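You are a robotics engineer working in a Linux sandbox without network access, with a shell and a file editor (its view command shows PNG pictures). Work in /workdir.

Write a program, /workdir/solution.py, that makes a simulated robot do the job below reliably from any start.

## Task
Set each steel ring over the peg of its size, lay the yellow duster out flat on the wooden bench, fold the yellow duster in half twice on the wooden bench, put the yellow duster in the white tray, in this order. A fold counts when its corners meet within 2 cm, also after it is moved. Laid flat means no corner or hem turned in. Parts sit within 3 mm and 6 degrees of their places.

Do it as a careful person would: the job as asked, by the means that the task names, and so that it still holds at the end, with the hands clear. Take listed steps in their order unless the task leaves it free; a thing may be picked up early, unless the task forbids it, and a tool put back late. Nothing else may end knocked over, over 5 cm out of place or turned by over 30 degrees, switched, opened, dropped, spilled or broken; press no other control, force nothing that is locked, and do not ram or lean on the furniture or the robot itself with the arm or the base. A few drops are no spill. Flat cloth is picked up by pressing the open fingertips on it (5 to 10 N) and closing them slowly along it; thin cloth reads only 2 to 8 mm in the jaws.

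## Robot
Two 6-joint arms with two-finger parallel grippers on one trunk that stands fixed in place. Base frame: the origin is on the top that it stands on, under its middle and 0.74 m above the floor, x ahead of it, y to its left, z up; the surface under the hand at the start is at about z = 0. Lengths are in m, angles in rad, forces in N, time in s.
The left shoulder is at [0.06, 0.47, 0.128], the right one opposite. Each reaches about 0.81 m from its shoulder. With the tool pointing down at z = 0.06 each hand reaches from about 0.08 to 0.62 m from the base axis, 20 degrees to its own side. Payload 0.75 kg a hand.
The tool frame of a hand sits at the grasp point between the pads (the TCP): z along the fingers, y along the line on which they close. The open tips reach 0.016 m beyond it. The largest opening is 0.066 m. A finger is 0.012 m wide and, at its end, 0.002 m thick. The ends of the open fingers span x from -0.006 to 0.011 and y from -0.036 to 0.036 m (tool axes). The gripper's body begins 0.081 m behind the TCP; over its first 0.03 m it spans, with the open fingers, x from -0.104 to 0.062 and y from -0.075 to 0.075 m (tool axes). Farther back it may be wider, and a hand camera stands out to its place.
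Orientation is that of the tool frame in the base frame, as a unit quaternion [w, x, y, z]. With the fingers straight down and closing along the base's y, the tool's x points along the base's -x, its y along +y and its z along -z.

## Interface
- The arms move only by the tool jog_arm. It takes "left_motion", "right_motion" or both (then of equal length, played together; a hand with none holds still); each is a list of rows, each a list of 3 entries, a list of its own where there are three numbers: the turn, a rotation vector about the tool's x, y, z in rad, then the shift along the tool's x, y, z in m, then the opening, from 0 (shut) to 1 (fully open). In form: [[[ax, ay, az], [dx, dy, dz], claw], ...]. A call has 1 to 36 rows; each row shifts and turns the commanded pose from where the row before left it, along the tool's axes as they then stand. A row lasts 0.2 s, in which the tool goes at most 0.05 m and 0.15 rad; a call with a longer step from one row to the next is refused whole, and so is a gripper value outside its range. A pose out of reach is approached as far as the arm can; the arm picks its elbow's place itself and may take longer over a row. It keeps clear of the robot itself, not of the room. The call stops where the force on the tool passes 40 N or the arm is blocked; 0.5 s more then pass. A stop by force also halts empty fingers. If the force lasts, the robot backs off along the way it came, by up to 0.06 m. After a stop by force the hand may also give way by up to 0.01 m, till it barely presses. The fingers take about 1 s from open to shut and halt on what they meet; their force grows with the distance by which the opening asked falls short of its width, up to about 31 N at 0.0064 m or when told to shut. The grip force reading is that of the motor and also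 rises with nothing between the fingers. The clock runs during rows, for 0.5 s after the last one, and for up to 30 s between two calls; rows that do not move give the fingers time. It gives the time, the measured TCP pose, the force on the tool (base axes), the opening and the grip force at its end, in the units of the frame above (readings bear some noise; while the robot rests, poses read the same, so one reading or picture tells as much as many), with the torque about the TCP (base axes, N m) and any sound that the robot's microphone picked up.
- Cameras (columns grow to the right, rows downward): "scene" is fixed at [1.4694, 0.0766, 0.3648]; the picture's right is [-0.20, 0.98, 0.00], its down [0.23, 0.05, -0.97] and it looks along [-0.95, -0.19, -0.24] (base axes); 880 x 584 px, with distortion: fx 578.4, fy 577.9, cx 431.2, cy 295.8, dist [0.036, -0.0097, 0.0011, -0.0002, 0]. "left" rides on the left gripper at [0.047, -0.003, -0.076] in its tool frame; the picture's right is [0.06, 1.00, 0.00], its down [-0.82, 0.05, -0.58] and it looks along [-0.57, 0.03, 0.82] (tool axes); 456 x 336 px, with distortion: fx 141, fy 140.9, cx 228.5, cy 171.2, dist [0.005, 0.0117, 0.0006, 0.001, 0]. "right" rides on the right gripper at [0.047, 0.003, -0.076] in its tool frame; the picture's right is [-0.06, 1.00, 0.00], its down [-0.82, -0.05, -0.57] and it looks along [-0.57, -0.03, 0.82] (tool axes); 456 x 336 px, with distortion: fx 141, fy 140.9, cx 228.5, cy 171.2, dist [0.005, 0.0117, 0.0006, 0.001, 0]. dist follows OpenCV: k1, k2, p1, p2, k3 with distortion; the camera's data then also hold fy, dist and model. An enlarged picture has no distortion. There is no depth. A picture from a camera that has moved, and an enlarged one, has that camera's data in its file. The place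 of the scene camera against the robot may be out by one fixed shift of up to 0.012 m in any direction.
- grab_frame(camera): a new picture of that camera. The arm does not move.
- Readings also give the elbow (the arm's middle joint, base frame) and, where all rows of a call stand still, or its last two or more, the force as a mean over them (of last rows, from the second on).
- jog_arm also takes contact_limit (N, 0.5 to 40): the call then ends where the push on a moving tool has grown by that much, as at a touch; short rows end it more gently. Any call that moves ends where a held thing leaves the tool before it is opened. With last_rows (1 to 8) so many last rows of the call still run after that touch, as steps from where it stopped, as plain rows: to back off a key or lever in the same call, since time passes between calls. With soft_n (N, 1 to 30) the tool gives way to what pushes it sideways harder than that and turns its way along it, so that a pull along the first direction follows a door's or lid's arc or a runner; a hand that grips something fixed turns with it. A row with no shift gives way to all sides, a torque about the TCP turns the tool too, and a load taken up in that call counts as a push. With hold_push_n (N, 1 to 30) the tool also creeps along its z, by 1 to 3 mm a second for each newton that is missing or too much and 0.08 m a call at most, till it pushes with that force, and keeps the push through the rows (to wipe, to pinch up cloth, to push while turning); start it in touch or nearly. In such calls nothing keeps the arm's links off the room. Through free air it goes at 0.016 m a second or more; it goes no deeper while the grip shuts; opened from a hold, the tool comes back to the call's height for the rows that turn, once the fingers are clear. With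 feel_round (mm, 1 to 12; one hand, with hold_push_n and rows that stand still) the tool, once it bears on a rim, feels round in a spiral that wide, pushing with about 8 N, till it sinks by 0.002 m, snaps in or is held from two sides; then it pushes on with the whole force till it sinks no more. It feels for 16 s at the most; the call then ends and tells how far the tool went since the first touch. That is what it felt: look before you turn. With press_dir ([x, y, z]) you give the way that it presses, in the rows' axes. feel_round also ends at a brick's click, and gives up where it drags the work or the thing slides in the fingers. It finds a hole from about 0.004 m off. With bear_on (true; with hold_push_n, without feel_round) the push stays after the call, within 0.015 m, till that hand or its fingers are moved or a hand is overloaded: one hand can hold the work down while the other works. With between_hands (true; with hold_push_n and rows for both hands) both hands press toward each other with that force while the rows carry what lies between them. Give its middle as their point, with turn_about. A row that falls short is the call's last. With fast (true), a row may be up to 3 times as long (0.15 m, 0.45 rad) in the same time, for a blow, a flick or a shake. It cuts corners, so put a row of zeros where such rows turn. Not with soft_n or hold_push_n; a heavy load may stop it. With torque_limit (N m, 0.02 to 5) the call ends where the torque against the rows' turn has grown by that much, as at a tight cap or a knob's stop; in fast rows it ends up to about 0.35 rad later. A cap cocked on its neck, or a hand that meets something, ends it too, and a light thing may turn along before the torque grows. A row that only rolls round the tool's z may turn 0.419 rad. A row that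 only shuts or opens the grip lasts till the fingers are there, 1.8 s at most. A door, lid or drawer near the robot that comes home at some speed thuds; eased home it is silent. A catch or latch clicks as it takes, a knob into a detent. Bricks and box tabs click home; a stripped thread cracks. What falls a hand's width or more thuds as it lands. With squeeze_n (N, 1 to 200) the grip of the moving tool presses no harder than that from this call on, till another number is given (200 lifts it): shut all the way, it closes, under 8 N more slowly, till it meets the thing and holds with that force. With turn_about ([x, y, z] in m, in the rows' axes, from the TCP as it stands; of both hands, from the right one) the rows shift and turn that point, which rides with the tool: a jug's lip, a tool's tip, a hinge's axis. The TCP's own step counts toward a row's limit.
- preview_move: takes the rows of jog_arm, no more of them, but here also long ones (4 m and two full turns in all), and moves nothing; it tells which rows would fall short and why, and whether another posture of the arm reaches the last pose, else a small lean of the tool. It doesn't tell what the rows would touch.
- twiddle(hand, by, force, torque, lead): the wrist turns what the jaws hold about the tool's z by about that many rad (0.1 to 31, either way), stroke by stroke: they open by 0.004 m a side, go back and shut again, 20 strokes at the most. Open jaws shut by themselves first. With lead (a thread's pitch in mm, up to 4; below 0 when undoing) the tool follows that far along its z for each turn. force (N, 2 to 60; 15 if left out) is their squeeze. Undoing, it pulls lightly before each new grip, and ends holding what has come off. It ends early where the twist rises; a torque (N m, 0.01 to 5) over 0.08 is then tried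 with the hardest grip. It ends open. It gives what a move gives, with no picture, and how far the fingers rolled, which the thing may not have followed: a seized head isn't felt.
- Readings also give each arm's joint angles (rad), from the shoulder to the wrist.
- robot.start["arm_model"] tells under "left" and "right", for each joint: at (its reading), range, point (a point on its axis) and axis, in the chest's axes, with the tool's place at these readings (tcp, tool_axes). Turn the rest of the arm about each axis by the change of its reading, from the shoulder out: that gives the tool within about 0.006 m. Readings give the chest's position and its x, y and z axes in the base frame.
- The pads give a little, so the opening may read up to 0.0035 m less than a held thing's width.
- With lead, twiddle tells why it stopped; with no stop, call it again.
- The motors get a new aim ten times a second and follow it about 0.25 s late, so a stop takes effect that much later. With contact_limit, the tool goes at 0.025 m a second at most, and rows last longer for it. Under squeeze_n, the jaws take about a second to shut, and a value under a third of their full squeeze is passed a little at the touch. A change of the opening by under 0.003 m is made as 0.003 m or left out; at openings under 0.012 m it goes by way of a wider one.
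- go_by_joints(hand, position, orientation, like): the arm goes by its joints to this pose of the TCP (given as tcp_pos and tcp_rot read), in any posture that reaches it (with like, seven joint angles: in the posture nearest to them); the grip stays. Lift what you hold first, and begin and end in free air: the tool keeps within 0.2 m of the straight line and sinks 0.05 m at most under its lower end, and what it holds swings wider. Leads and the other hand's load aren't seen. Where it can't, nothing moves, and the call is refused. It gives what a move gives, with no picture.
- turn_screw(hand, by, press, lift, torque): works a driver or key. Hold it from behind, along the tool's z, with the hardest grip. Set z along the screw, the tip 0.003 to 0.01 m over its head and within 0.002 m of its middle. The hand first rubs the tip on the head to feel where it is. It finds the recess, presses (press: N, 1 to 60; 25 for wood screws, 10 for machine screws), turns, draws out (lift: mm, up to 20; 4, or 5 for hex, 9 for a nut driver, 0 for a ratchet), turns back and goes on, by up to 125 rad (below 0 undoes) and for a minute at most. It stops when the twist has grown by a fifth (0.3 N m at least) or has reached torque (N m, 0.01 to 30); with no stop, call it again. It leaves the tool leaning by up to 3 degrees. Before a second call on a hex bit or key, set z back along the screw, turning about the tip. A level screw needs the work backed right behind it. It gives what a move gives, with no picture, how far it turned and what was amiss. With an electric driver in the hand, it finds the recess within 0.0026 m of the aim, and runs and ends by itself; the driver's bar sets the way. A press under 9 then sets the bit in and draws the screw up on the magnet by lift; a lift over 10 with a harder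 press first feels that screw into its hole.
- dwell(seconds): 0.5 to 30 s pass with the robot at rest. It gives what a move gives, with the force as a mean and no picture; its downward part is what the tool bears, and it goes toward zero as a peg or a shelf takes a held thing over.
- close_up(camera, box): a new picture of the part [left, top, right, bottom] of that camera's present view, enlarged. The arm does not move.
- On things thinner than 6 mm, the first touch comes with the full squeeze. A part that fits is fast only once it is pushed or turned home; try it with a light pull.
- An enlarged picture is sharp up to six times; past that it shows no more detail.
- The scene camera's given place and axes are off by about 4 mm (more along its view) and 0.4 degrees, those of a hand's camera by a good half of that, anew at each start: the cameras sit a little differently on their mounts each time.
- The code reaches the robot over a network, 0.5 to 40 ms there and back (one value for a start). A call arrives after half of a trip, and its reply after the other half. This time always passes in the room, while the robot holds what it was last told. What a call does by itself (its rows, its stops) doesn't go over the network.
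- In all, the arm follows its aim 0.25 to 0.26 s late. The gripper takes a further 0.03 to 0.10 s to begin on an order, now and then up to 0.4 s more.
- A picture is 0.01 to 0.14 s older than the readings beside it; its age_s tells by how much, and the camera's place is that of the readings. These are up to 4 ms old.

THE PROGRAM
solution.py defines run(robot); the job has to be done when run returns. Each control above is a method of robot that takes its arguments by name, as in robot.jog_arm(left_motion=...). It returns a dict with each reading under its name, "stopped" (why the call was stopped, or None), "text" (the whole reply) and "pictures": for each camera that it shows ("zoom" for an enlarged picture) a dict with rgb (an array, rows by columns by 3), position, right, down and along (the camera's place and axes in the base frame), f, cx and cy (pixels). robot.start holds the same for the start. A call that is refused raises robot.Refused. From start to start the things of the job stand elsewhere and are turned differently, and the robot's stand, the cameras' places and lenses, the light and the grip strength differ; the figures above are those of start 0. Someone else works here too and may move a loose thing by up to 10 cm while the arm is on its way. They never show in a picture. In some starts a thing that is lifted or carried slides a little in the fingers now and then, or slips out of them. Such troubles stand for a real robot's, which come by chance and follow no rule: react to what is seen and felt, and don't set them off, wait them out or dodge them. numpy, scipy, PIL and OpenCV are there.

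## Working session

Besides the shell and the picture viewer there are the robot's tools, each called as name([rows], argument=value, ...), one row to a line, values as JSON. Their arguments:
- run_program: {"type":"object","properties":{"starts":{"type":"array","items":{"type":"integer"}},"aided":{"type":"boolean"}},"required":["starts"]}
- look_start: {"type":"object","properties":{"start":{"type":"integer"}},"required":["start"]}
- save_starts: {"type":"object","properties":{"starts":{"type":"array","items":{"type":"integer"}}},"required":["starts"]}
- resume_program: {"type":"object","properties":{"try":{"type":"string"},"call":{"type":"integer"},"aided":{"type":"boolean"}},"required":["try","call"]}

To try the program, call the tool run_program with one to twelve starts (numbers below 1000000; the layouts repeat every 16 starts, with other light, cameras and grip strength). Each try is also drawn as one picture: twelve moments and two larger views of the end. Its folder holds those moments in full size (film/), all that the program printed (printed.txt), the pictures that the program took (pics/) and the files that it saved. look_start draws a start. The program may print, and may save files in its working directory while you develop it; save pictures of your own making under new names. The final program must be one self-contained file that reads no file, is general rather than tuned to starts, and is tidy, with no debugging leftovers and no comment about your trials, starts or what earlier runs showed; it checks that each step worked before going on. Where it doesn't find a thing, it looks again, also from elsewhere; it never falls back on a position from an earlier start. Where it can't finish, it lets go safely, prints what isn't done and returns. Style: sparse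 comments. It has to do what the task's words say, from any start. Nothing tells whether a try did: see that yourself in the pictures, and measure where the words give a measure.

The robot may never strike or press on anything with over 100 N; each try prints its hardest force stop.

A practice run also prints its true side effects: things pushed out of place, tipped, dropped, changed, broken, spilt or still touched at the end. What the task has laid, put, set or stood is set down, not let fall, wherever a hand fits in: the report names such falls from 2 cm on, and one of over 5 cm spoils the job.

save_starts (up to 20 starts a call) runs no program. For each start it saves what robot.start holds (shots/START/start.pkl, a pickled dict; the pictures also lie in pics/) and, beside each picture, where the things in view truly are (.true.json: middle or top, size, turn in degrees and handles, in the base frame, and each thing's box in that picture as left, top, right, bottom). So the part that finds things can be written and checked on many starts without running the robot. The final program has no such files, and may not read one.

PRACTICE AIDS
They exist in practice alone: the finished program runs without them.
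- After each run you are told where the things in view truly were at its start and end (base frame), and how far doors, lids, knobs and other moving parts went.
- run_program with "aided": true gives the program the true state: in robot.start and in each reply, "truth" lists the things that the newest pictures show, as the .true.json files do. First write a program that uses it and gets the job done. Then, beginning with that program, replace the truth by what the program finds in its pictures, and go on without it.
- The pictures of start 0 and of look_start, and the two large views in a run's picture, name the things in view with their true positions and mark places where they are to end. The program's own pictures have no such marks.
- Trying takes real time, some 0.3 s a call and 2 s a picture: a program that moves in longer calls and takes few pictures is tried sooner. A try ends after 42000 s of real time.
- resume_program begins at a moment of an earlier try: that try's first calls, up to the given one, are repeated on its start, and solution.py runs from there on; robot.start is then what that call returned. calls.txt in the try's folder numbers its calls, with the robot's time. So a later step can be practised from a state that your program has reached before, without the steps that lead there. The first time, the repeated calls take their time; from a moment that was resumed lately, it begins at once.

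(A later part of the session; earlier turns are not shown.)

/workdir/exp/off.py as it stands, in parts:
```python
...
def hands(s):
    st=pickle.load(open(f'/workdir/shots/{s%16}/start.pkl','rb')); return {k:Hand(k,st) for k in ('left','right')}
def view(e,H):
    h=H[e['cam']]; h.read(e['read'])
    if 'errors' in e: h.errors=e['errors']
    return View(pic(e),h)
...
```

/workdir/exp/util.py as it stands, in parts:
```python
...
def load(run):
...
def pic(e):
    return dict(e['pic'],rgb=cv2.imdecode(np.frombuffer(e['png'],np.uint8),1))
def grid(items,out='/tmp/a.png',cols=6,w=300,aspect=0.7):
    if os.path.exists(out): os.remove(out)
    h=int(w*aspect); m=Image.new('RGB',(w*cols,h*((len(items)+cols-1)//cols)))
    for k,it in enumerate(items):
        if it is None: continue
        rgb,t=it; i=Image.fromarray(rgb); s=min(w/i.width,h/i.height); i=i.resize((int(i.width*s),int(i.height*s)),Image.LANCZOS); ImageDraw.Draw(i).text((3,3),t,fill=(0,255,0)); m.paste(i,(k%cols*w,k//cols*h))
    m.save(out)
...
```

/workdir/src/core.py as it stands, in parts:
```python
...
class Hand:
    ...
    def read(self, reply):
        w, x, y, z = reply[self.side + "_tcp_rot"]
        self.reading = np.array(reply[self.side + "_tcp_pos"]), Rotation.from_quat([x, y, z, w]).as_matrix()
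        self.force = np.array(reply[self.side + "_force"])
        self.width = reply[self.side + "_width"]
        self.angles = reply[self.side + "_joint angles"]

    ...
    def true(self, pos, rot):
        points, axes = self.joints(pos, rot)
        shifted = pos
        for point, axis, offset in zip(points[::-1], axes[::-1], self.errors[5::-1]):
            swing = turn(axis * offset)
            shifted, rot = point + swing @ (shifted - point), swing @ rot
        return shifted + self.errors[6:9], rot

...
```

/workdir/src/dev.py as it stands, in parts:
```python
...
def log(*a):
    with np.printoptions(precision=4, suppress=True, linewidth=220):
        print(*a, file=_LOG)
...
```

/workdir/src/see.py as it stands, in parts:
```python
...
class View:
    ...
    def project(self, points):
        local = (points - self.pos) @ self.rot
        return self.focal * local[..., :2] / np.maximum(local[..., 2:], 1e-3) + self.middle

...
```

View /tmp/a.png

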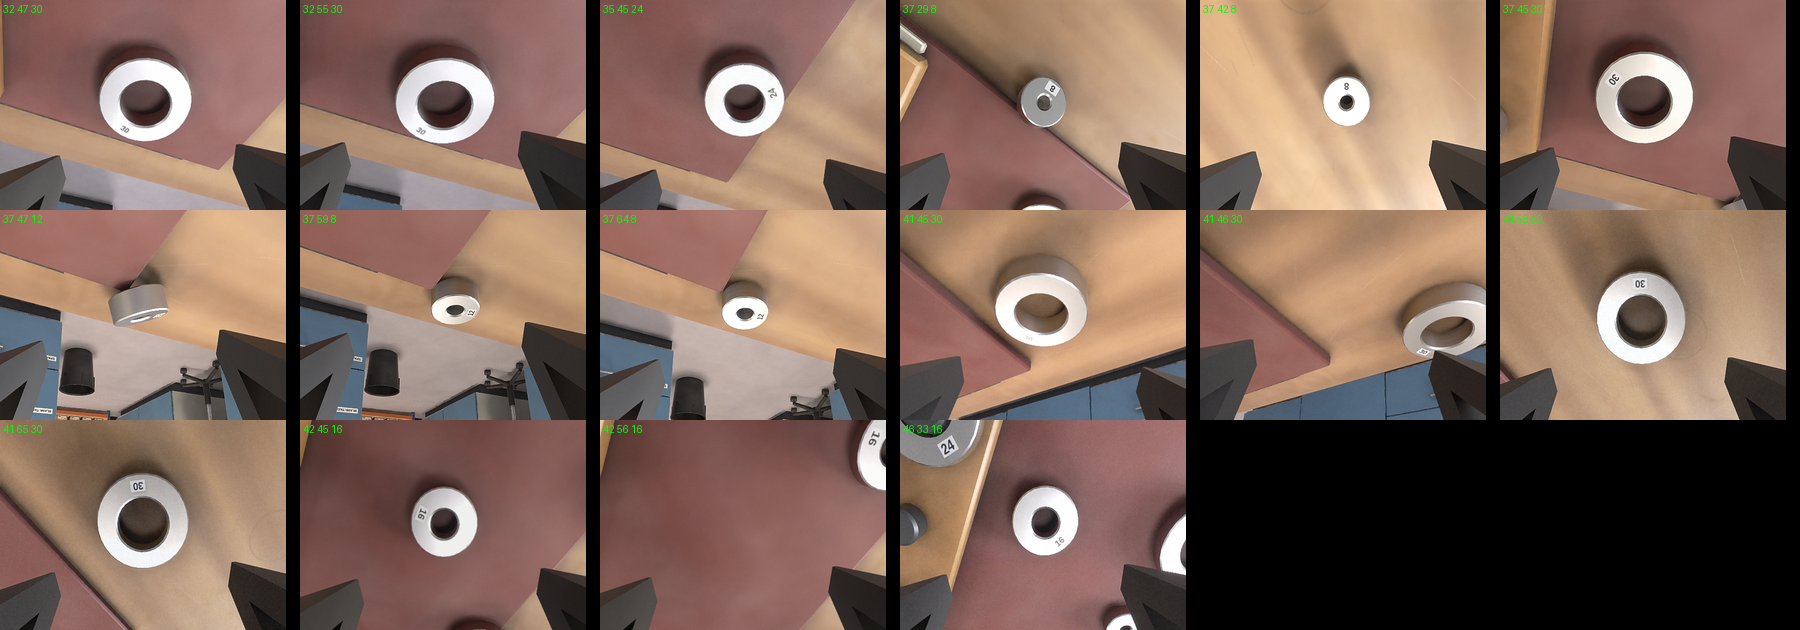

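```bash
cd /workdir && cat > /tmp/g.py <<'E'
exec(open('/workdir/exp/off.py').read())
items=[]
for s,P in ((42,[0.701,-0.162,0.015]),(37,[0.697,-0.095,0.013])):
    L=load(f'016_start{s}'); H=hands(s); n=0
    for e in L:
        if e['tag']=='survey' and n<(10 if s==42 else 6):
            n+=1
            v=view(e,H); u=v.project(np.array(P)).astype(int)
            im=v.rgb.copy(); cv2.circle(im,tuple(map(int,u)),22,(0,255,0),1)
            items.append((im,f"{s} {e['n']} {e['cam']} {v.pos.round(2)}"))
grid(items,cols=4,w=456)
E
python3 /tmp/g.py; grep -E "^   ring 12|^   ring 8" runs/016_start37/log.txt | head -12;  python3 -c "
import json
for s in range(16):
    T=json.load(open(f'/workdir/shots/{s}/pics/000_scene.true.json')); T=T['things'] if isinstance(T,dict) and 'things' in T else T
    print(s,[(t['name'].split()[0],t['centre'][:2],t.get('tilt')) for t in T if 'setting ring' in t['name'] and (t['centre'][0]>0.68 or t.get('tilt',0)>20)])"
```

```text
   ring 8 [ 0.3506 -0.218   0.0167] 27 0.84
   ring 8 [ 0.3605 -0.2134  0.0275] 20 0.84
   ring 12 [ 0.6974 -0.0877  0.0181] 26 0.78
   ring 12 [ 0.6909 -0.1035  0.0308] 27 0.88
   ring 8 [ 0.3522 -0.2048  0.0196] 17 0.87
   ring 8 [ 0.3529 -0.2038  0.0188] 15 0.86
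   ring 8 [ 0.2561 -0.0445  0.0134] 5 0.91
   ring 12 [ 0.4079 -0.4462  0.0279] 7 0.14
   ring 12 [ 0.7019 -0.0851  0.0135] 28 0.74
   ring 8 [ 0.6875 -0.0941  0.0269] 27 0.65
   ring 8 [ 0.6799 -0.0909  0.027 ] 0 0.91
   ring 8 [ 0.6791 -0.0897  0.0294] 1 0.91
0 []
1 [('eight', [0.706, -0.071], 0), ('twelve', [0.714, -0.162], 0)]
2 []
3 []
4 []
5 [('eight', [0.354, -0.206], 26), ('twelve', [0.697, -0.096], 25)]
6 []
7 [('twelve', [0.688, -0.231], 0)]
8 [('eight', [0.689, -0.174], 0)]
9 []
10 [('twelve', [0.701, -0.162], 33)]
11 [('twelve', [0.732, -0.223], 0)]
12 []
13 [('twelve', [0.721, -0.246], 0), ('thirty', [0.698, -0.084], 12)]
14 []
15 []
```

View /tmp/a.png

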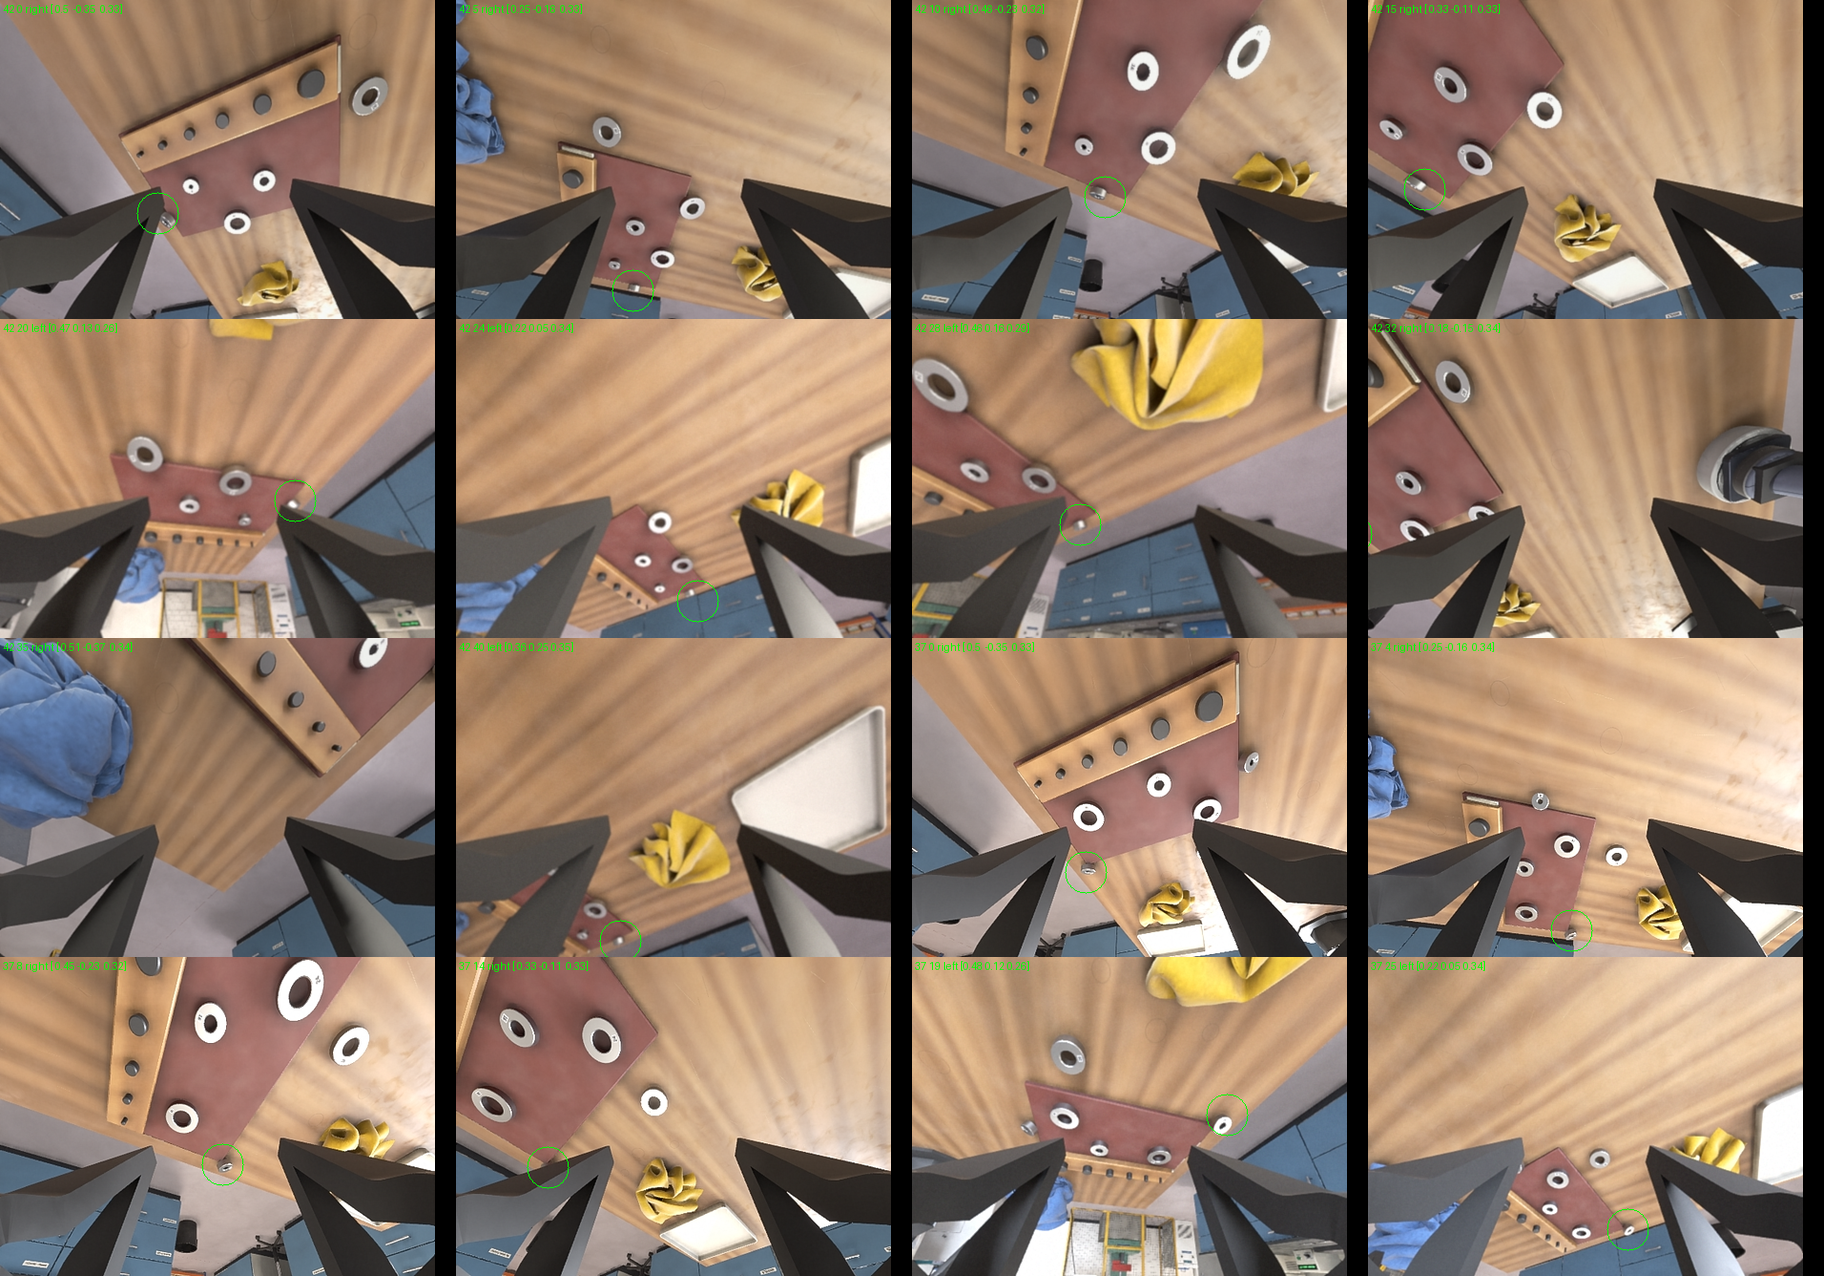

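```bash
cd /workdir && for s in 38 46; do echo == $s; grep -E "^(MARKS|   errors|   survey m)" runs/016_start$s/log.txt | head -24 | cut -c1-210; done; python3 - <<'E'
import sys; sys.path.insert(0,'exp')
from util import *
np.set_printoptions(precision=0,suppress=True,linewidth=200)
for s in (32,33,34,35,36,37,38,39,41,42,45,46):
    L=load(f'016_start{s}')
    print(s,*[[e for e in L if e['cam']==c][-1]['errors']*1000 for c in ('left','right')])
E
```

```text
== 38
   survey misses [0.3871 0.647 ] 10
MARKS stand [ 0.4193 -0.3084  0.043   0.0641] {12: [1.0, -9.0, -2.0], 16: [2.0, -1.0, -2.0], 30: [-8.0, 7.0, 2.0], 20: [11.0, -16.0, 6.0]}
   errors left [0. 0. 0. 0. 0. 0. 0. 0. 0. 0. 0. 0. 0. 0. 0.]
   errors right [  0.    1.1  -0.1   2.5 -19.9  -2.1   0.    0.   -0.9   0.3  -0.2  -0.    0.   -0.    0.2]
   survey misses [0.3514 1.4643] 15
MARKS stand [ 0.4153 -0.3045  0.043   0.0132] {12: [3.0, -5.0, -1.0], 16: [3.0, -3.0, -1.0], 30: [-1.0, -3.0, 1.0], 20: [4.0, -6.0, 1.0], 24: [-0.0, -5.0, -0.0], 8: [-2.0, -6.0, 4.0]}
   errors left [0. 0. 0. 0. 0. 0. 0. 0. 0. 0. 0. 0. 0. 0. 0.]
   errors right [ -0.   -0.4   0.8   0.5 -11.1  46.4   0.   -0.   -0.5   3.1  -1.    1.1  -0.3  -0.6   0.2]
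   survey misses [0.3205 1.4147] 22
MARKS stand [ 0.4138 -0.3018  0.043  -0.0048] {12: [3.0, -2.0, -0.0], 16: [3.0, -2.0, 0.0], 30: [2.0, -3.0, -0.0], 20: [3.0, -2.0, 1.0], 24: [2.0, -2.0, -0.0], 8: [3.0, -4.0, 2.0]}
   errors left [0. 0. 0. 0. 0. 0. 0. 0. 0. 0. 0. 0. 0. 0. 0.]
   errors right [ -0.   -0.5   0.1  -2.5 -15.2  62.5   0.   -0.   -0.6  -1.2  -1.1   0.9  -0.4   1.4   0.6]
   survey misses [0.3981 1.4226] 26
MARKS stand [ 0.4149 -0.3007  0.043  -0.0061] {12: [4.0, -1.0, -1.0], 16: [4.0, -1.0, 1.0], 30: [4.0, -2.0, 0.0], 20: [4.0, -1.0, 1.0], 24: [3.0, -1.0, 1.0], 8: [4.0, -2.0, 3.0]}
   errors left [0. 0. 0. 0. 0. 0. 0. 0. 0. 0. 0. 0. 0. 0. 0.]
   errors right [ -0.    0.6  -0.9  -2.3 -17.5  64.    0.   -0.   -0.7  -1.9  -2.1   0.9  -0.6   1.4   0.5]
   survey misses [0.75   2.9583] 35
MARKS stand [ 0.4241 -0.3116  0.043  -0.0389] {12: [18.0, -12.0, -1.0], 16: [17.0, -16.0, 1.0], 30: [27.0, -15.0, -8.0], 20: [67.0, 143.0, 22.0], 24: [19.0, -10.0, 1.0], 8: [21.0, -16.0, 3.0]}
   errors left [  0.3   6.2   3.7  -5.1 -66.3 -93.3  -3.7  -0.4  -3.6  -1.8  -1.1  -1.7   0.5  -0.9   0.7]
   errors right [-26.6  -1.5   0.5  -8.9 -19.3  68.1   3.7   0.4  -1.2  -2.4  -1.8   1.1  -0.6   0.9   0.7]
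   survey misses [0.9454 2.9497] 38
MARKS stand [ 0.4203 -0.3138  0.043  -0.0364] {12: [14.0, -15.0, 2.0], 16: [13.0, -18.0, 2.0], 30: [23.0, -16.0, -10.0], 20: [251.0, 9.0, -4.0], 24: [15.0, -13.0, 1.0], 8: [17.0, -18.0, 3.0]}
   errors left [  5.7   3.5   5.8 -31.6 -53.5 -96.3  -2.5   1.4  -4.   -7.9  -0.3  -2.3   0.6   0.8   1.7]
   errors right [-23.8  -0.1  -0.3  -9.8 -14.   68.2   2.5  -1.4  -0.6  -2.5  -1.9   1.1  -0.2   0.9   0.4]
== 46
   survey misses [0.409  1.0198] 9
MARKS stand [ 0.4112 -0.3095  0.043  -0.0389] {16: [3.0, -13.0, -2.0], 12: [3.0, -19.0, -1.0], 8: [6.0, -15.0, -2.0]}
   errors left [0. 0. 0. 0. 0. 0. 0. 0. 0. 0. 0. 0. 0. 0. 0.]
   errors right [ -0.   -3.8  -2.7 -38.1 -10.7  -3.3   0.   -0.    0.7   0.7   0.5  -0.1  -0.   -0.   -0.2]
   survey misses [0.3656 0.9909] 12
MARKS stand [ 0.4123 -0.3102  0.043  -0.0185] {16: [3.0, -12.0, -2.0], 12: [2.0, -15.0, -1.0], 8: [4.0, -13.0, -2.0], 24: [1.0, -11.0, 2.0], 30: [4.0, -12.0, -2.0]}
   errors left [0. 0. 0. 0. 0. 0. 0. 0. 0. 0. 0. 0. 0. 0. 0.]
   errors right [ -0.   -3.5  -2.3 -34.  -14.8 -21.8   0.    0.    0.4   0.3   1.2  -0.5   0.    0.2  -0.1]
   survey misses [0.3586 1.0132] 20
MARKS stand [ 0.4132 -0.3091  0.043  -0.0083] {16: [3.0, -10.0, -2.0], 12: [3.0, -11.0, -2.0], 8: [3.0, -10.0, -1.0], 24: [2.0, -10.0, 2.0], 30: [4.0, -10.0, -1.0]}
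   errors left [0. 0. 0. 0. 0. 0. 0. 0. 0. 0. 0. 0. 0. 0. 0.]
   errors right [ -0.   -4.5  -1.2 -31.  -15.6 -31.5   0.    0.    0.5   1.4  -1.1  -0.6  -0.7  -0.1   0. ]
   survey misses [0.3035 0.893 ] 26
MARKS stand [ 0.418  -0.3044  0.043  -0.0123] {16: [8.0, -5.0, -1.0], 12: [8.0, -7.0, -1.0], 8: [9.0, -6.0, 0.0], 24: [6.0, -4.0, 2.0], 30: [9.0, -5.0, -1.0], 20: [10.0, -6.0, 2.0]}
   errors left [0. 0. 0. 0. 0. 0. 0. 0. 0. 0. 0. 0. 0. 0. 0.]
   errors right [  0.   -1.5  -4.1 -29.8 -25.9 -26.5  -0.   -0.    0.2  -0.1  -4.1  -0.5  -1.8  -0.3  -0.2]
   survey misses [0.6118 2.9573] 34
MARKS stand [ 0.4309 -0.3161  0.0429 -0.0496] {16: [24.0, -20.0, -1.0], 12: [24.0, -27.0, -0.0], 8: [28.0, -22.0, -1.0], 24: [25.0, -14.0, 2.0], 30: [28.0, -20.0, 1.0], 20: [18.0, -173.0, 22.0]}
   errors left [ -6.5   7.3   4.   20.  -77.4 -53.3  -5.3  -0.6  -5.1  -2.6  -1.1  -0.7   0.7  -1.3   1. ]
   errors right [-31.3  -1.1  -3.8 -36.  -29.9 -22.5   5.3   0.6   0.2  -0.7  -3.6  -0.3  -2.4  -0.8  -0.1]
   survey misses [0.8626 2.9509] 38
MARKS stand [ 0.4313 -0.3176  0.043  -0.0535] {16: [24.0, -22.0, -1.0], 12: [25.0, -29.0, -0.0], 8: [30.0, -23.0, -2.0], 24: [26.0, -15.0, 3.0], 30: [29.0, -21.0, 1.0], 20: [197.0, -301.0, -5.0]}
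   errors left [ -1.   14.8   9.   -0.6 -93.7 -46.2  -5.   -0.3  -4.9  -2.8   1.8  -0.7   1.5  -1.1   0.8]
   errors right [-34.4  -1.6  -3.9 -36.6 -30.3 -22.    5.    0.3   0.1  -0.9  -3.7  -0.3  -2.3  -0.9  -0.1]
32 [ -9.   2.   2.   5. -13. -53.  -2.  -2.  -0.  -1.  -2.  -1.   0.  -1.  -0.] [-6. 14. -4. -2. 14. 38.  2.  2.  3.  1. -4.  1.  2.  0.  1.]
33 [-0.  1.  2. -8. 20. 25.  1.  1. -1. -3.  1.  0.  0.  1.  1.] [  5.   3.  -2.   7.  24. -14.  -1.  -1.   0.  -0.  -1.  -1.   1.   1.  -0.]
34 [ 1.  1.  3.  4. 30.  1. -1.  1. -1. -2. -1.  0. -0. -0.  0.] [-5. -2. -2. 50. 21. 17.  1. -1. -1. -4. -2. -0. -2.  2. -1.]
35 [-12.   5.   0.  40. -16.  58.  -1.  -2.   0.   3.  -1.   2.   0.  -1.  -1.] [  6.  12.  -5. -18.  -1. -27.   1.   2.   3.  -4.   3.  -1.   2.   2.  -1.]
36 [  1.  -1.   1. -35.   2. -74.  -0.  -0.   0.  -2.   0.  -2.   0.   1.   0.] [ -4.   7.   4. -26.  28.  -5.   0.   0.   2.  -3.  -2.  -0.  -2.   0.   2.]
37 [  3.  10.   7.  35.   9. -25.   0.  -3.   2.  -3.   6.  -1.  -0.  -0.  -0.] [ -3.  15. -12.  27.  -8.  25.  -0.   3.   2.  -2.   2.   1.   1.  -1.   1.]
38 [ 10.   2.   5. -33. -52. -90.  -3.   3.  -5.  -8.  -1.  -2.   1.   1.   2.] [-29.  -2.  -1.  -0. -16.  62.   3.  -3.  -2.  -4.  -4.   1.  -1.   1.   1.]
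39 [  9.   1.   3. -48.  25. -35.   0.   2.  -1.  -2.   1.  -1.   1.   1.   0.] [ -8.  -2.  -2.  37.  29. -13.  -0.  -2.  -0.   2.   2.  -0.   2.  -1.  -0.]
41 [  8.  -0.   0. -14.  18. -11.   3.  -1.   0.   0.  -3.  -0.  -2.   1.   1.] [ 11.   0.  -0. -41. -24. -43.  -3.   1.  -2.  -3.   6.  -1.   1.   2.  -1.]
42 [-14.   2.   2.  72.  10.  17.   0.  -3.  -1.  -2.  -4.   0.  -1.   0.   1.] [ 17. -12.  10. -66.  -8.  18.  -0.   3.  -5.   7.  -4.   1.  -0.  -1.   1.]
45 [ -0.  -2.   3.  -4. -13. -11.  -0.  -2.   0.  -4.  -2.  -0.  -0.   0.   0.] [ -0.   3.  -5. -27.  15. -30.   0.   2.   1.  -1.   2.  -1.   5.   1.  -3.]
46 [ -1.  15.   9.  -2. -95. -42.  -5.  -0.  -5.  -3.   2.  -1.   2.  -1.   1.] [-38.   1.  -6. -32. -26. -26.   5.   0.  -1.  -0.  -5.  -0.  -2.  -1.  -1.]
```

```bash
cd /workdir && for s in 38 46; do echo == $s; grep -E "^(   ring|   pegs|  pic .* survey)" runs/016_start$s/log.txt | sed -n '/left survey/,$p' | head -16 | cut -c1-150; done; cat > /tmp/g.py <<'E'
exec(open('/workdir/exp/off.py').read())
items=[]
for s in (38,46):
    L=load(f'016_start{s}'); H=hands(s); n=0
    for e in L:
        if e['tag'] in('survey','spot') and e['cam']=='left' and n<12 and e['t']<60:
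            n+=1
            v=view(e,H); items.append((v.rgb,f"{s} {e['n']} {e['tag']}"))
    items+=[None]*(-len(items)%6)
grid(items,cols=6,w=330)
E
python3 /tmp/g.py
```

```text
== 38
  pic 22 left survey
   pegs {20: 0.74, 16: 0.72, 12: 0.69, 8: 0.54}
   ring 30 [ 0.6819 -0.0701  0.017 ] 3 0.92
   ring 12 [ 0.4107 -0.1942  0.0105] 2 0.92
   ring 8 [ 0.4734 -0.078   0.0079] 3 0.9
   ring 16 [ 0.5211 -0.2166  0.0155] 3 0.9
   ring 20 [ 0.3745 -0.0862  0.0385] 22 0.77
  pic 28 left survey
   pegs {}
   ring 8 [ 0.4882 -0.1016  0.0266] 9 0.84
   ring 12 [ 0.4367 -0.2248  0.0365] 8 0.89
   ring 20 [ 0.5923 -0.2739  0.0096] 7 0.9
   ring 12 [ 0.4167 -0.2066  0.0275] 3 0.94
   ring 24 [ 0.3697 -0.1264  0.0235] 22 0.87
   ring 16 [ 0.5286 -0.2306  0.0257] 3 0.94
   ring 8 [ 0.4845 -0.0921  0.0169] 4 0.89
== 46
  pic 20 left survey
   pegs {20: 0.77, 16: 0.76, 12: 0.71, 8: 0.6}
   ring 30 [ 0.476  -0.1409  0.0256] 1 0.94
   ring 16 [ 0.5082 -0.235   0.0258] 3 0.92
   ring 8 [ 0.5451 -0.1454  0.0262] 4 0.9
   ring 20 [ 0.3654 -0.1182  0.0485] 14 0.64
  pic 25 left survey
   pegs {}
   ring 20 [ 0.3809 -0.0034  0.0103] 7 0.89
   ring 20 [ 0.582  -0.28    0.0059] 5 0.9
   ring 30 [ 0.501  -0.148   0.0373] 6 0.93
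   ring 8 [ 0.5807 -0.156   0.0331] 10 0.9
   ring 24 [ 0.3755 -0.1499  0.0212] 19 0.9
   ring 16 [ 0.5206 -0.2527  0.0248] 2 0.95
   ring 30 [ 0.4982 -0.1566  0.0242] 1 0.94
   ring 16 [ 0.6015 -0.2573  0.0254] 1 0.95
```

View /tmp/a.png

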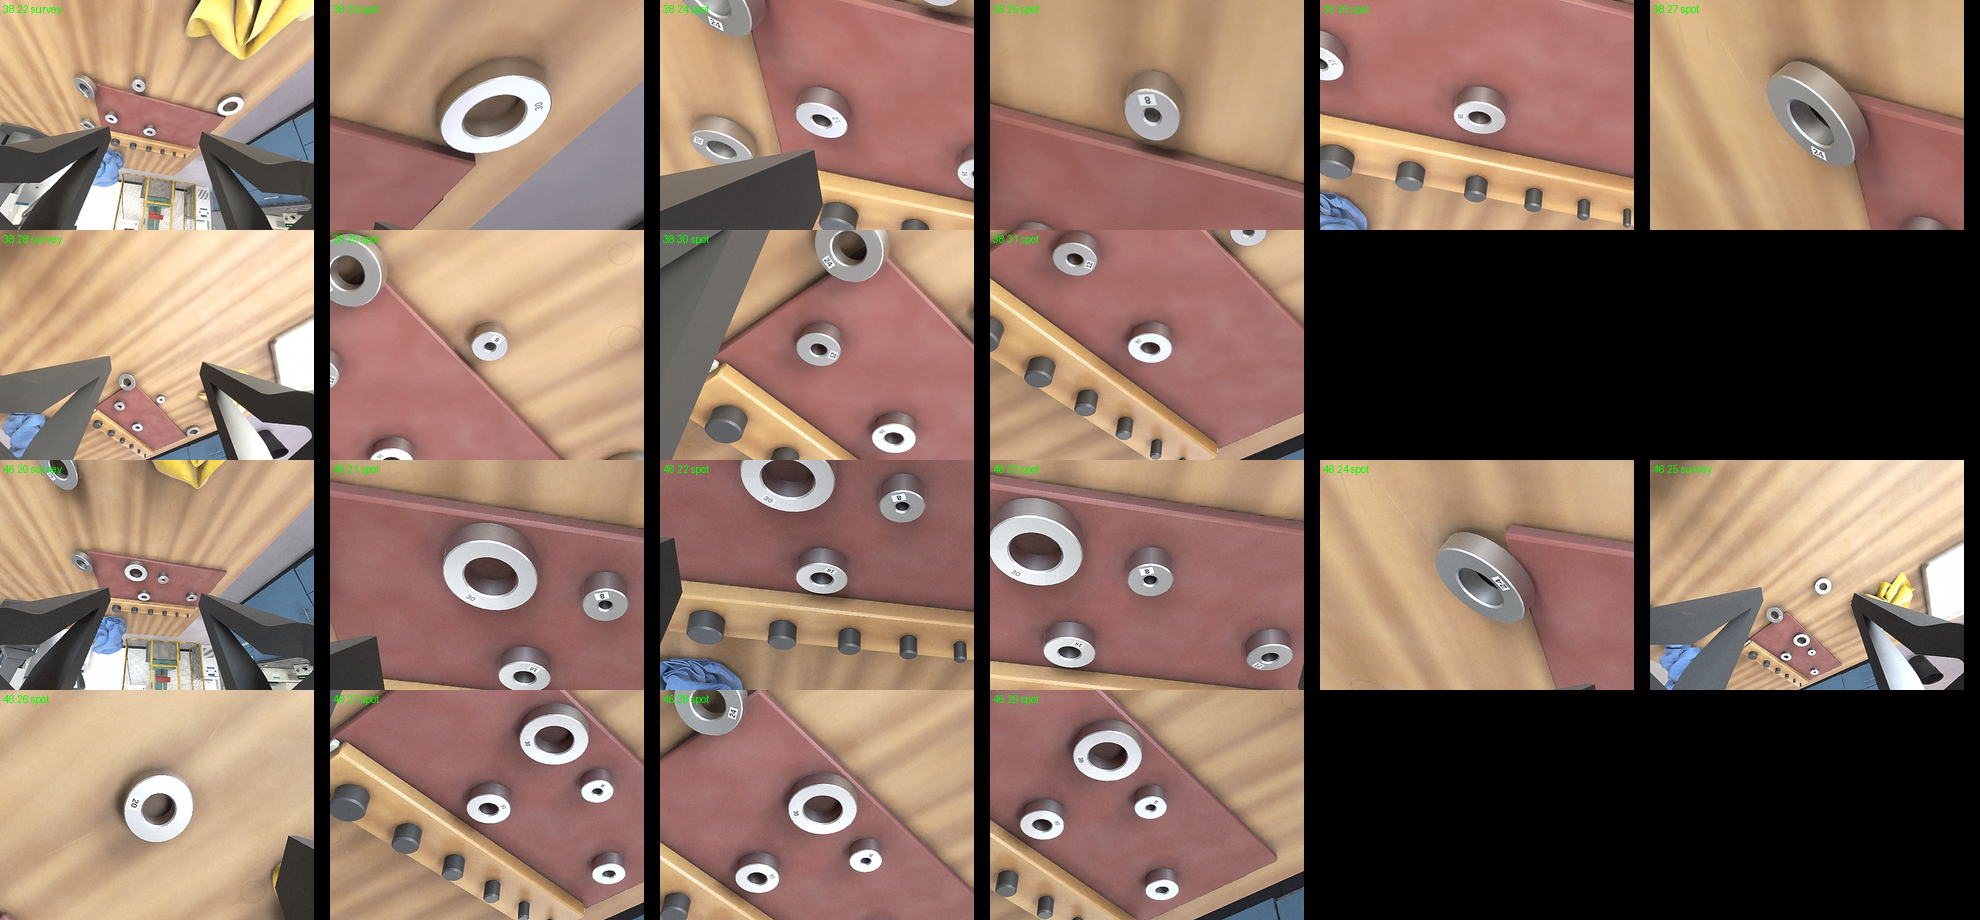

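```bash
cd /workdir && for s in 34 36; do echo == $s; grep -n -B5 -A2 -iE "stopped.*force|force.*passed|40 N" runs/016_start$s/log.txt | cut -c1-260 | head -12; done; echo; grep -B8 -A12 Traceback runs/016_start46/log.txt | cut -c1-230; echo; cat runs/016_start*/log.txt | grep -E "^  \[" | sed -E 's/^.* w [0-9.]+ ?//' | sed -E 's/[0-9.]+/N/g' | cut -c1-120 | sort | uniq -c | sort -rn | head -20
```

```text
== 34
658-  pic 90 right trail
659-DUSTER trail open 0.35 top 0.062 own [[274, 211, 10], [271, 368, 45], [222, 330, 6], [248, 162, 9]] sides [161  73 170  55] diag [130 210]
660-  [3651s t=510.4 #404] R [0.323, 0.191, 0.093, 1.454, 0.694, -0.192] e [-6.9, -1.4, -21.2][0, -39, 14] F [-5.0, -13.6, -0.9] w 65.9
661-  pic 91 right take trail
662-TROUBLE a corner of the duster is not where it was
663:  [3675s t=512.1 #406] L [0.218, 0.241, 0.056, -1.571, 0.0, -0.0] e [-3.0, 22.2, -5.1][26, 22, -19] F [3.1, -4.6, -0.9] w 2.4 stopped in row 4 (right hand): the force on the tool passed its limit at 46 N (the readings are from after the stop) (hand on the 
664-  [3686s t=513.2 #407] L [0.215, 0.263, 0.051, -1.545, 0.022, -0.019] e [-0.2, 0.5, -0.2][0, 1, 1] F [2.5, -2.7, -1.2] w 30.5
665-  [3698s t=514.4 #408] L [0.215, 0.263, 0.095, -1.545, 0.022, -0.019] e [-1.9, 3.9, -6.6][0, -6, -8] F [-0.2, -0.2, -4.9] w 30.5
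== 36
941-  [5451s t=794.5 #585] R [0.261, 0.166, 0.098, -0.327, -0.02, 0.48] e [1.2, -0.5, -1.3][-5, 4, -4] F [1.0, 4.8, -1.1] w 66.0
942-  [5457s t=795.3 #586] L [0.25, 0.412, 0.057, -1.571, 0.4, -0.0] e [8.4, -3.4, 1.2][-8, 12, 14] F [-0.7, -0.3, 1.5] w 1.2 R [0.261, 0.166, 0.098, -0.327, -0.02, 0.48] e [-0.3, -1.8, -10.7][-4, 1, -22] F [-2.0, -7.0, 0.2] w 66.0
943-  pic 142 right take trail
944-TIP take trail right [257. 206.] moved [10.  6.] in 77 flaw 5.9 [0.4 2.2 0.4 3.  0.  0. ]
945-TROUBLE the right hand does not reach [0.27 0.22 0.  ]
946:  [5475s t=797.1 #588] L [0.228, 0.23, 0.056, -1.571, -0.0, -0.0] e [31.5, 54.3, -6.3][138, 6, 3] F [3.6, -1.2, 0.9] w 1.2 left hand out of reach, approached as far as the arm can: row 5 (row 5: the arm would meet the other arm; short by 0.011 m and 0.017 
947-  [5486s t=798.2 #589] L [0.26, 0.284, 0.05, -1.432, 0.006, 0.003] e [0.0, 0.1, 0.0][1, 0, 0] F [3.7, 1.1, 1.5] w 30.3
948-  [5494s t=799.4 #590] L [0.26, 0.284, 0.095, -1.432, 0.006, 0.003] e [-7.6, 9.0, -14.7][-6, -51, -35] F [0.4, 0.2, -15.7] w 30.3

   corners from tips [[40, -221, -11], [84, -93, -29], [5, 34, -3], [140, -131, 32]]
  pic 97 right up pair
PINCH pair right 33 off [-0.   0.3  1.5] F 7.5 w 1.6 OK
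   corners from tips [[-137, -77, -18], [-93, 51, -36], [-172, 178, -10], [-37, 13, 25]]
  [2023s t=395.0 #342] L [0.512, 0.202, 0.352, -1.15, 0.821, 0.0] e [-3.1, -2.0, -3.9][16, -7, -21] F [-8.1, 1.6, -5.2] w 1.6 R [0.512, -0.07, 0.352, 1.15, 0.821, -0.0] e [-3.5, 1.6, -10.0][3, -32, -8] F [-11.0, -6.8, -6.8] w 1.6
  pic 98 scene hang pair
DUSTER hang pair open 0.14 top 0.361 own [[494, -4, 67], [521, 258, 136], [518, 191, 331], [472, -53, 345]] sides [272 206 249 283] diag [329 378]
  [2066s t=398.8 #344] L [0.174, 0.194, 0.051, -2.3, 0.091, 0.0] e [0.9, -12.7, 6.2][-2, 22, 33] F [0.8, -10.2, 2.4] w 1.8 R [0.174, -0.061, 0.051, 2.3, 0.091, 0.0] e [5.1, 6.2, -0.5][-6, -1, -28] F [1.4, 11.3, 3.9] w 1.6
Traceback (most recent call last):
  File "solution.py", line 1515, in run
    duster.run(); log('DONE', duster.done, DEV['t'])
    ~~~~~~~~~~^^
  File "solution.py", line 1205, in run
    self.step(self.overview())
    ~~~~~~~~~^^^^^^^^^^^^^^^^^
  File "solution.py", line 1228, in step
    self.spread(sheet)
    ~~~~~~~~~~~^^^^^^^
  File "solution.py", line 1342, in spread
    self.lay_out(norm(seen[left].tip - seen[right].tip))
    ~~~~~~~~~~~~^^^^^^^^^^^^^^^^^^^^^^^^^^^^^^^^^^^^^^^^

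   5658 
    121 left hand out of reach, approached as far as the arm can: row N (row N: the arm would meet the robot's body; short by N 
      9 right hand out of reach, approached as far as the arm can: row N (row N: the arm can't take that pose from this posture;
      6 stopped in row N (left hand): the held thing left the tool; the commanded pose is now the measured one
      5 stopped in row N (right hand): the held thing left the tool; the commanded pose is now the measured one
      5 left hand out of reach, approached as far as the arm can: row N (row N: the arm is stretched; short by N m and N rad)
      4 right hand out of reach, approached as far as the arm can: row N (row N: the arm is stretched; short by N m and N rad)
      4 left hand out of reach, approached as far as the arm can: row N (row N: the arm would meet the other arm; short by N m a
      1 stopped in row N (right hand): the force on the tool passed its limit at N N (the readings are from after the stop) (han
      1 right hand out of reach, approached as far as the arm can: row N (row N: the arm would meet the other arm; short by N m 
      1 left hand out of reach, approached as far as the arm can: row N (row N: the arm can't take that pose from this posture; 
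```

```bash
cd /workdir && for s in 32 33 34 35 36 37 38 39 41 42 45 46; do grep -A1 -E "^PINCH.*FAIL" runs/016_start$s/log.txt | grep PINCH | sed "s/^/$s /" | cut -c1-100; done; python3 - <<'E'
import sys,re; sys.path.insert(0,'exp')
from util import *
items=[]
for s in (32,33,34,35,37,39,41):
    L=load(f'016_start{s}'); T=open(f'runs/016_start{s}/log.txt').read().split('\n'); n=0
    for i,l in enumerate(T):
        if l.startswith('PINCH') and l.endswith('FAIL') and 'middle' not in l:
            k=int(T[i-1].split()[1]); j=k-1
            while not(L[j]['tag'].startswith('take') and L[j]['cam']==L[k]['cam']): j-=1
            n+=1
            if n<=3: items+=[(pic(L[j])['rgb'],f"{s}:{j} {L[j]['tag']}"),(pic(L[k])['rgb'],l[6:60])]
grid(items,cols=8,w=245)
E
```

```text
32 PINCH first left 33 off [ 1.6 -0.4  1.5] F 9.6 w 0.4 FAIL
33 PINCH first left 33 off [ 1.1 -2.9 -3.2] F 7.5 w 0.5 FAIL
33 PINCH middle left 60 off [1.9 0.1 2.7] F 10.2 w 0.0 FAIL
34 PINCH first left 33 off [ 1.7 -0.9  0.9] F 13.9 w 0.5 FAIL
35 PINCH first left 33 off [ 0.5 -1.1  0.6] F 7.9 w 0.0 FAIL
35 PINCH trail right 33 off [-1.2  2.3  1.4] F 7.0 w 0.0 FAIL
35 PINCH first left 33 off [ 1.1 -0.2  1.7] F 10.5 w 0.0 FAIL
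35 PINCH first left 38 off [ 1.  -0.4  1.5] F 12.5 w 0.0 FAIL
36 PINCH middle left 60 off [2.3 0.  4.3] F 7.2 w 0.0 FAIL
37 PINCH middle left 60 off [ 1.9 -0.9  3.8] F 7.7 w 0.0 FAIL
37 PINCH trail right 33 off [ 0.5  2.2 -3.5] F 7.5 w 0.0 FAIL
38 PINCH first left 33 off [ 1.4  0.4 -7.1] F 7.5 w 0.0 FAIL
38 PINCH first left 38 off [ 2.1 -0.9 -7. ] F 9.6 w 0.0 FAIL
38 PINCH first left 43 off [ 1.9 -1.3 -6.3] F 11.7 w 0.0 FAIL
39 PINCH fold2 left 40 off [ 2.6 -1.   1.9] F 6.6 w 0.0 FAIL
39 PINCH trail right 33 off [-2.2 -0.1  0.7] F 9.2 w 0.0 FAIL
41 PINCH first left 33 off [  5.9 -20.8  35.6] F 1.6 w 0.0 FAIL
41 PINCH first left 38 off [  6.1 -19.2  34.6] F 2.1 w 0.0 FAIL
41 PINCH first left 43 off [  6.7 -20.1  35.1] F 0.0 w 0.0 FAIL
41 PINCH first left 33 off [  5.9 -20.9  35.9] F 2.3 w 0.0 FAIL
41 PINCH first left 38 off [  6.1 -19.6  34.5] F 0.7 w 0.0 FAIL
41 PINCH first left 43 off [  6.6 -19.9  35.1] F 2.4 w 0.0 FAIL
41 PINCH first left 33 off [  6.2 -15.6  62.1] F 2.2 w 0.0 FAIL
41 PINCH first left 38 off [ 14.  -20.4  37.3] F 2.3 w 0.0 FAIL
41 PINCH first left 33 off [ 14.3 -21.1  38.8] F 0.5 w 0.0 FAIL
42 PINCH stow left 54 off [-0.5  0.5  5.7] F 7.0 w 0.0 FAIL
42 PINCH stow left 59 off [-0.6  0.8  5.7] F 11.3 w 0.6 FAIL
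42 PINCH stow left 64 off [-0.7 -0.3  6.1] F 11.9 w 0.6 FAIL
45 PINCH middle left 60 off [2.7 0.2 6.7] F 8.3 w 0.0 FAIL
46 PINCH first left 33 off [  0.2   0.5 -12. ] F 3.3 w 0.0 FAIL
46 PINCH first left 38 off [  1.9   1.4 -12.6] F 9.4 w 0.0 FAIL
46 PINCH first left 43 off [  2.5  -1.3 -12.2] F 11.4 w 0.0 FAIL
```

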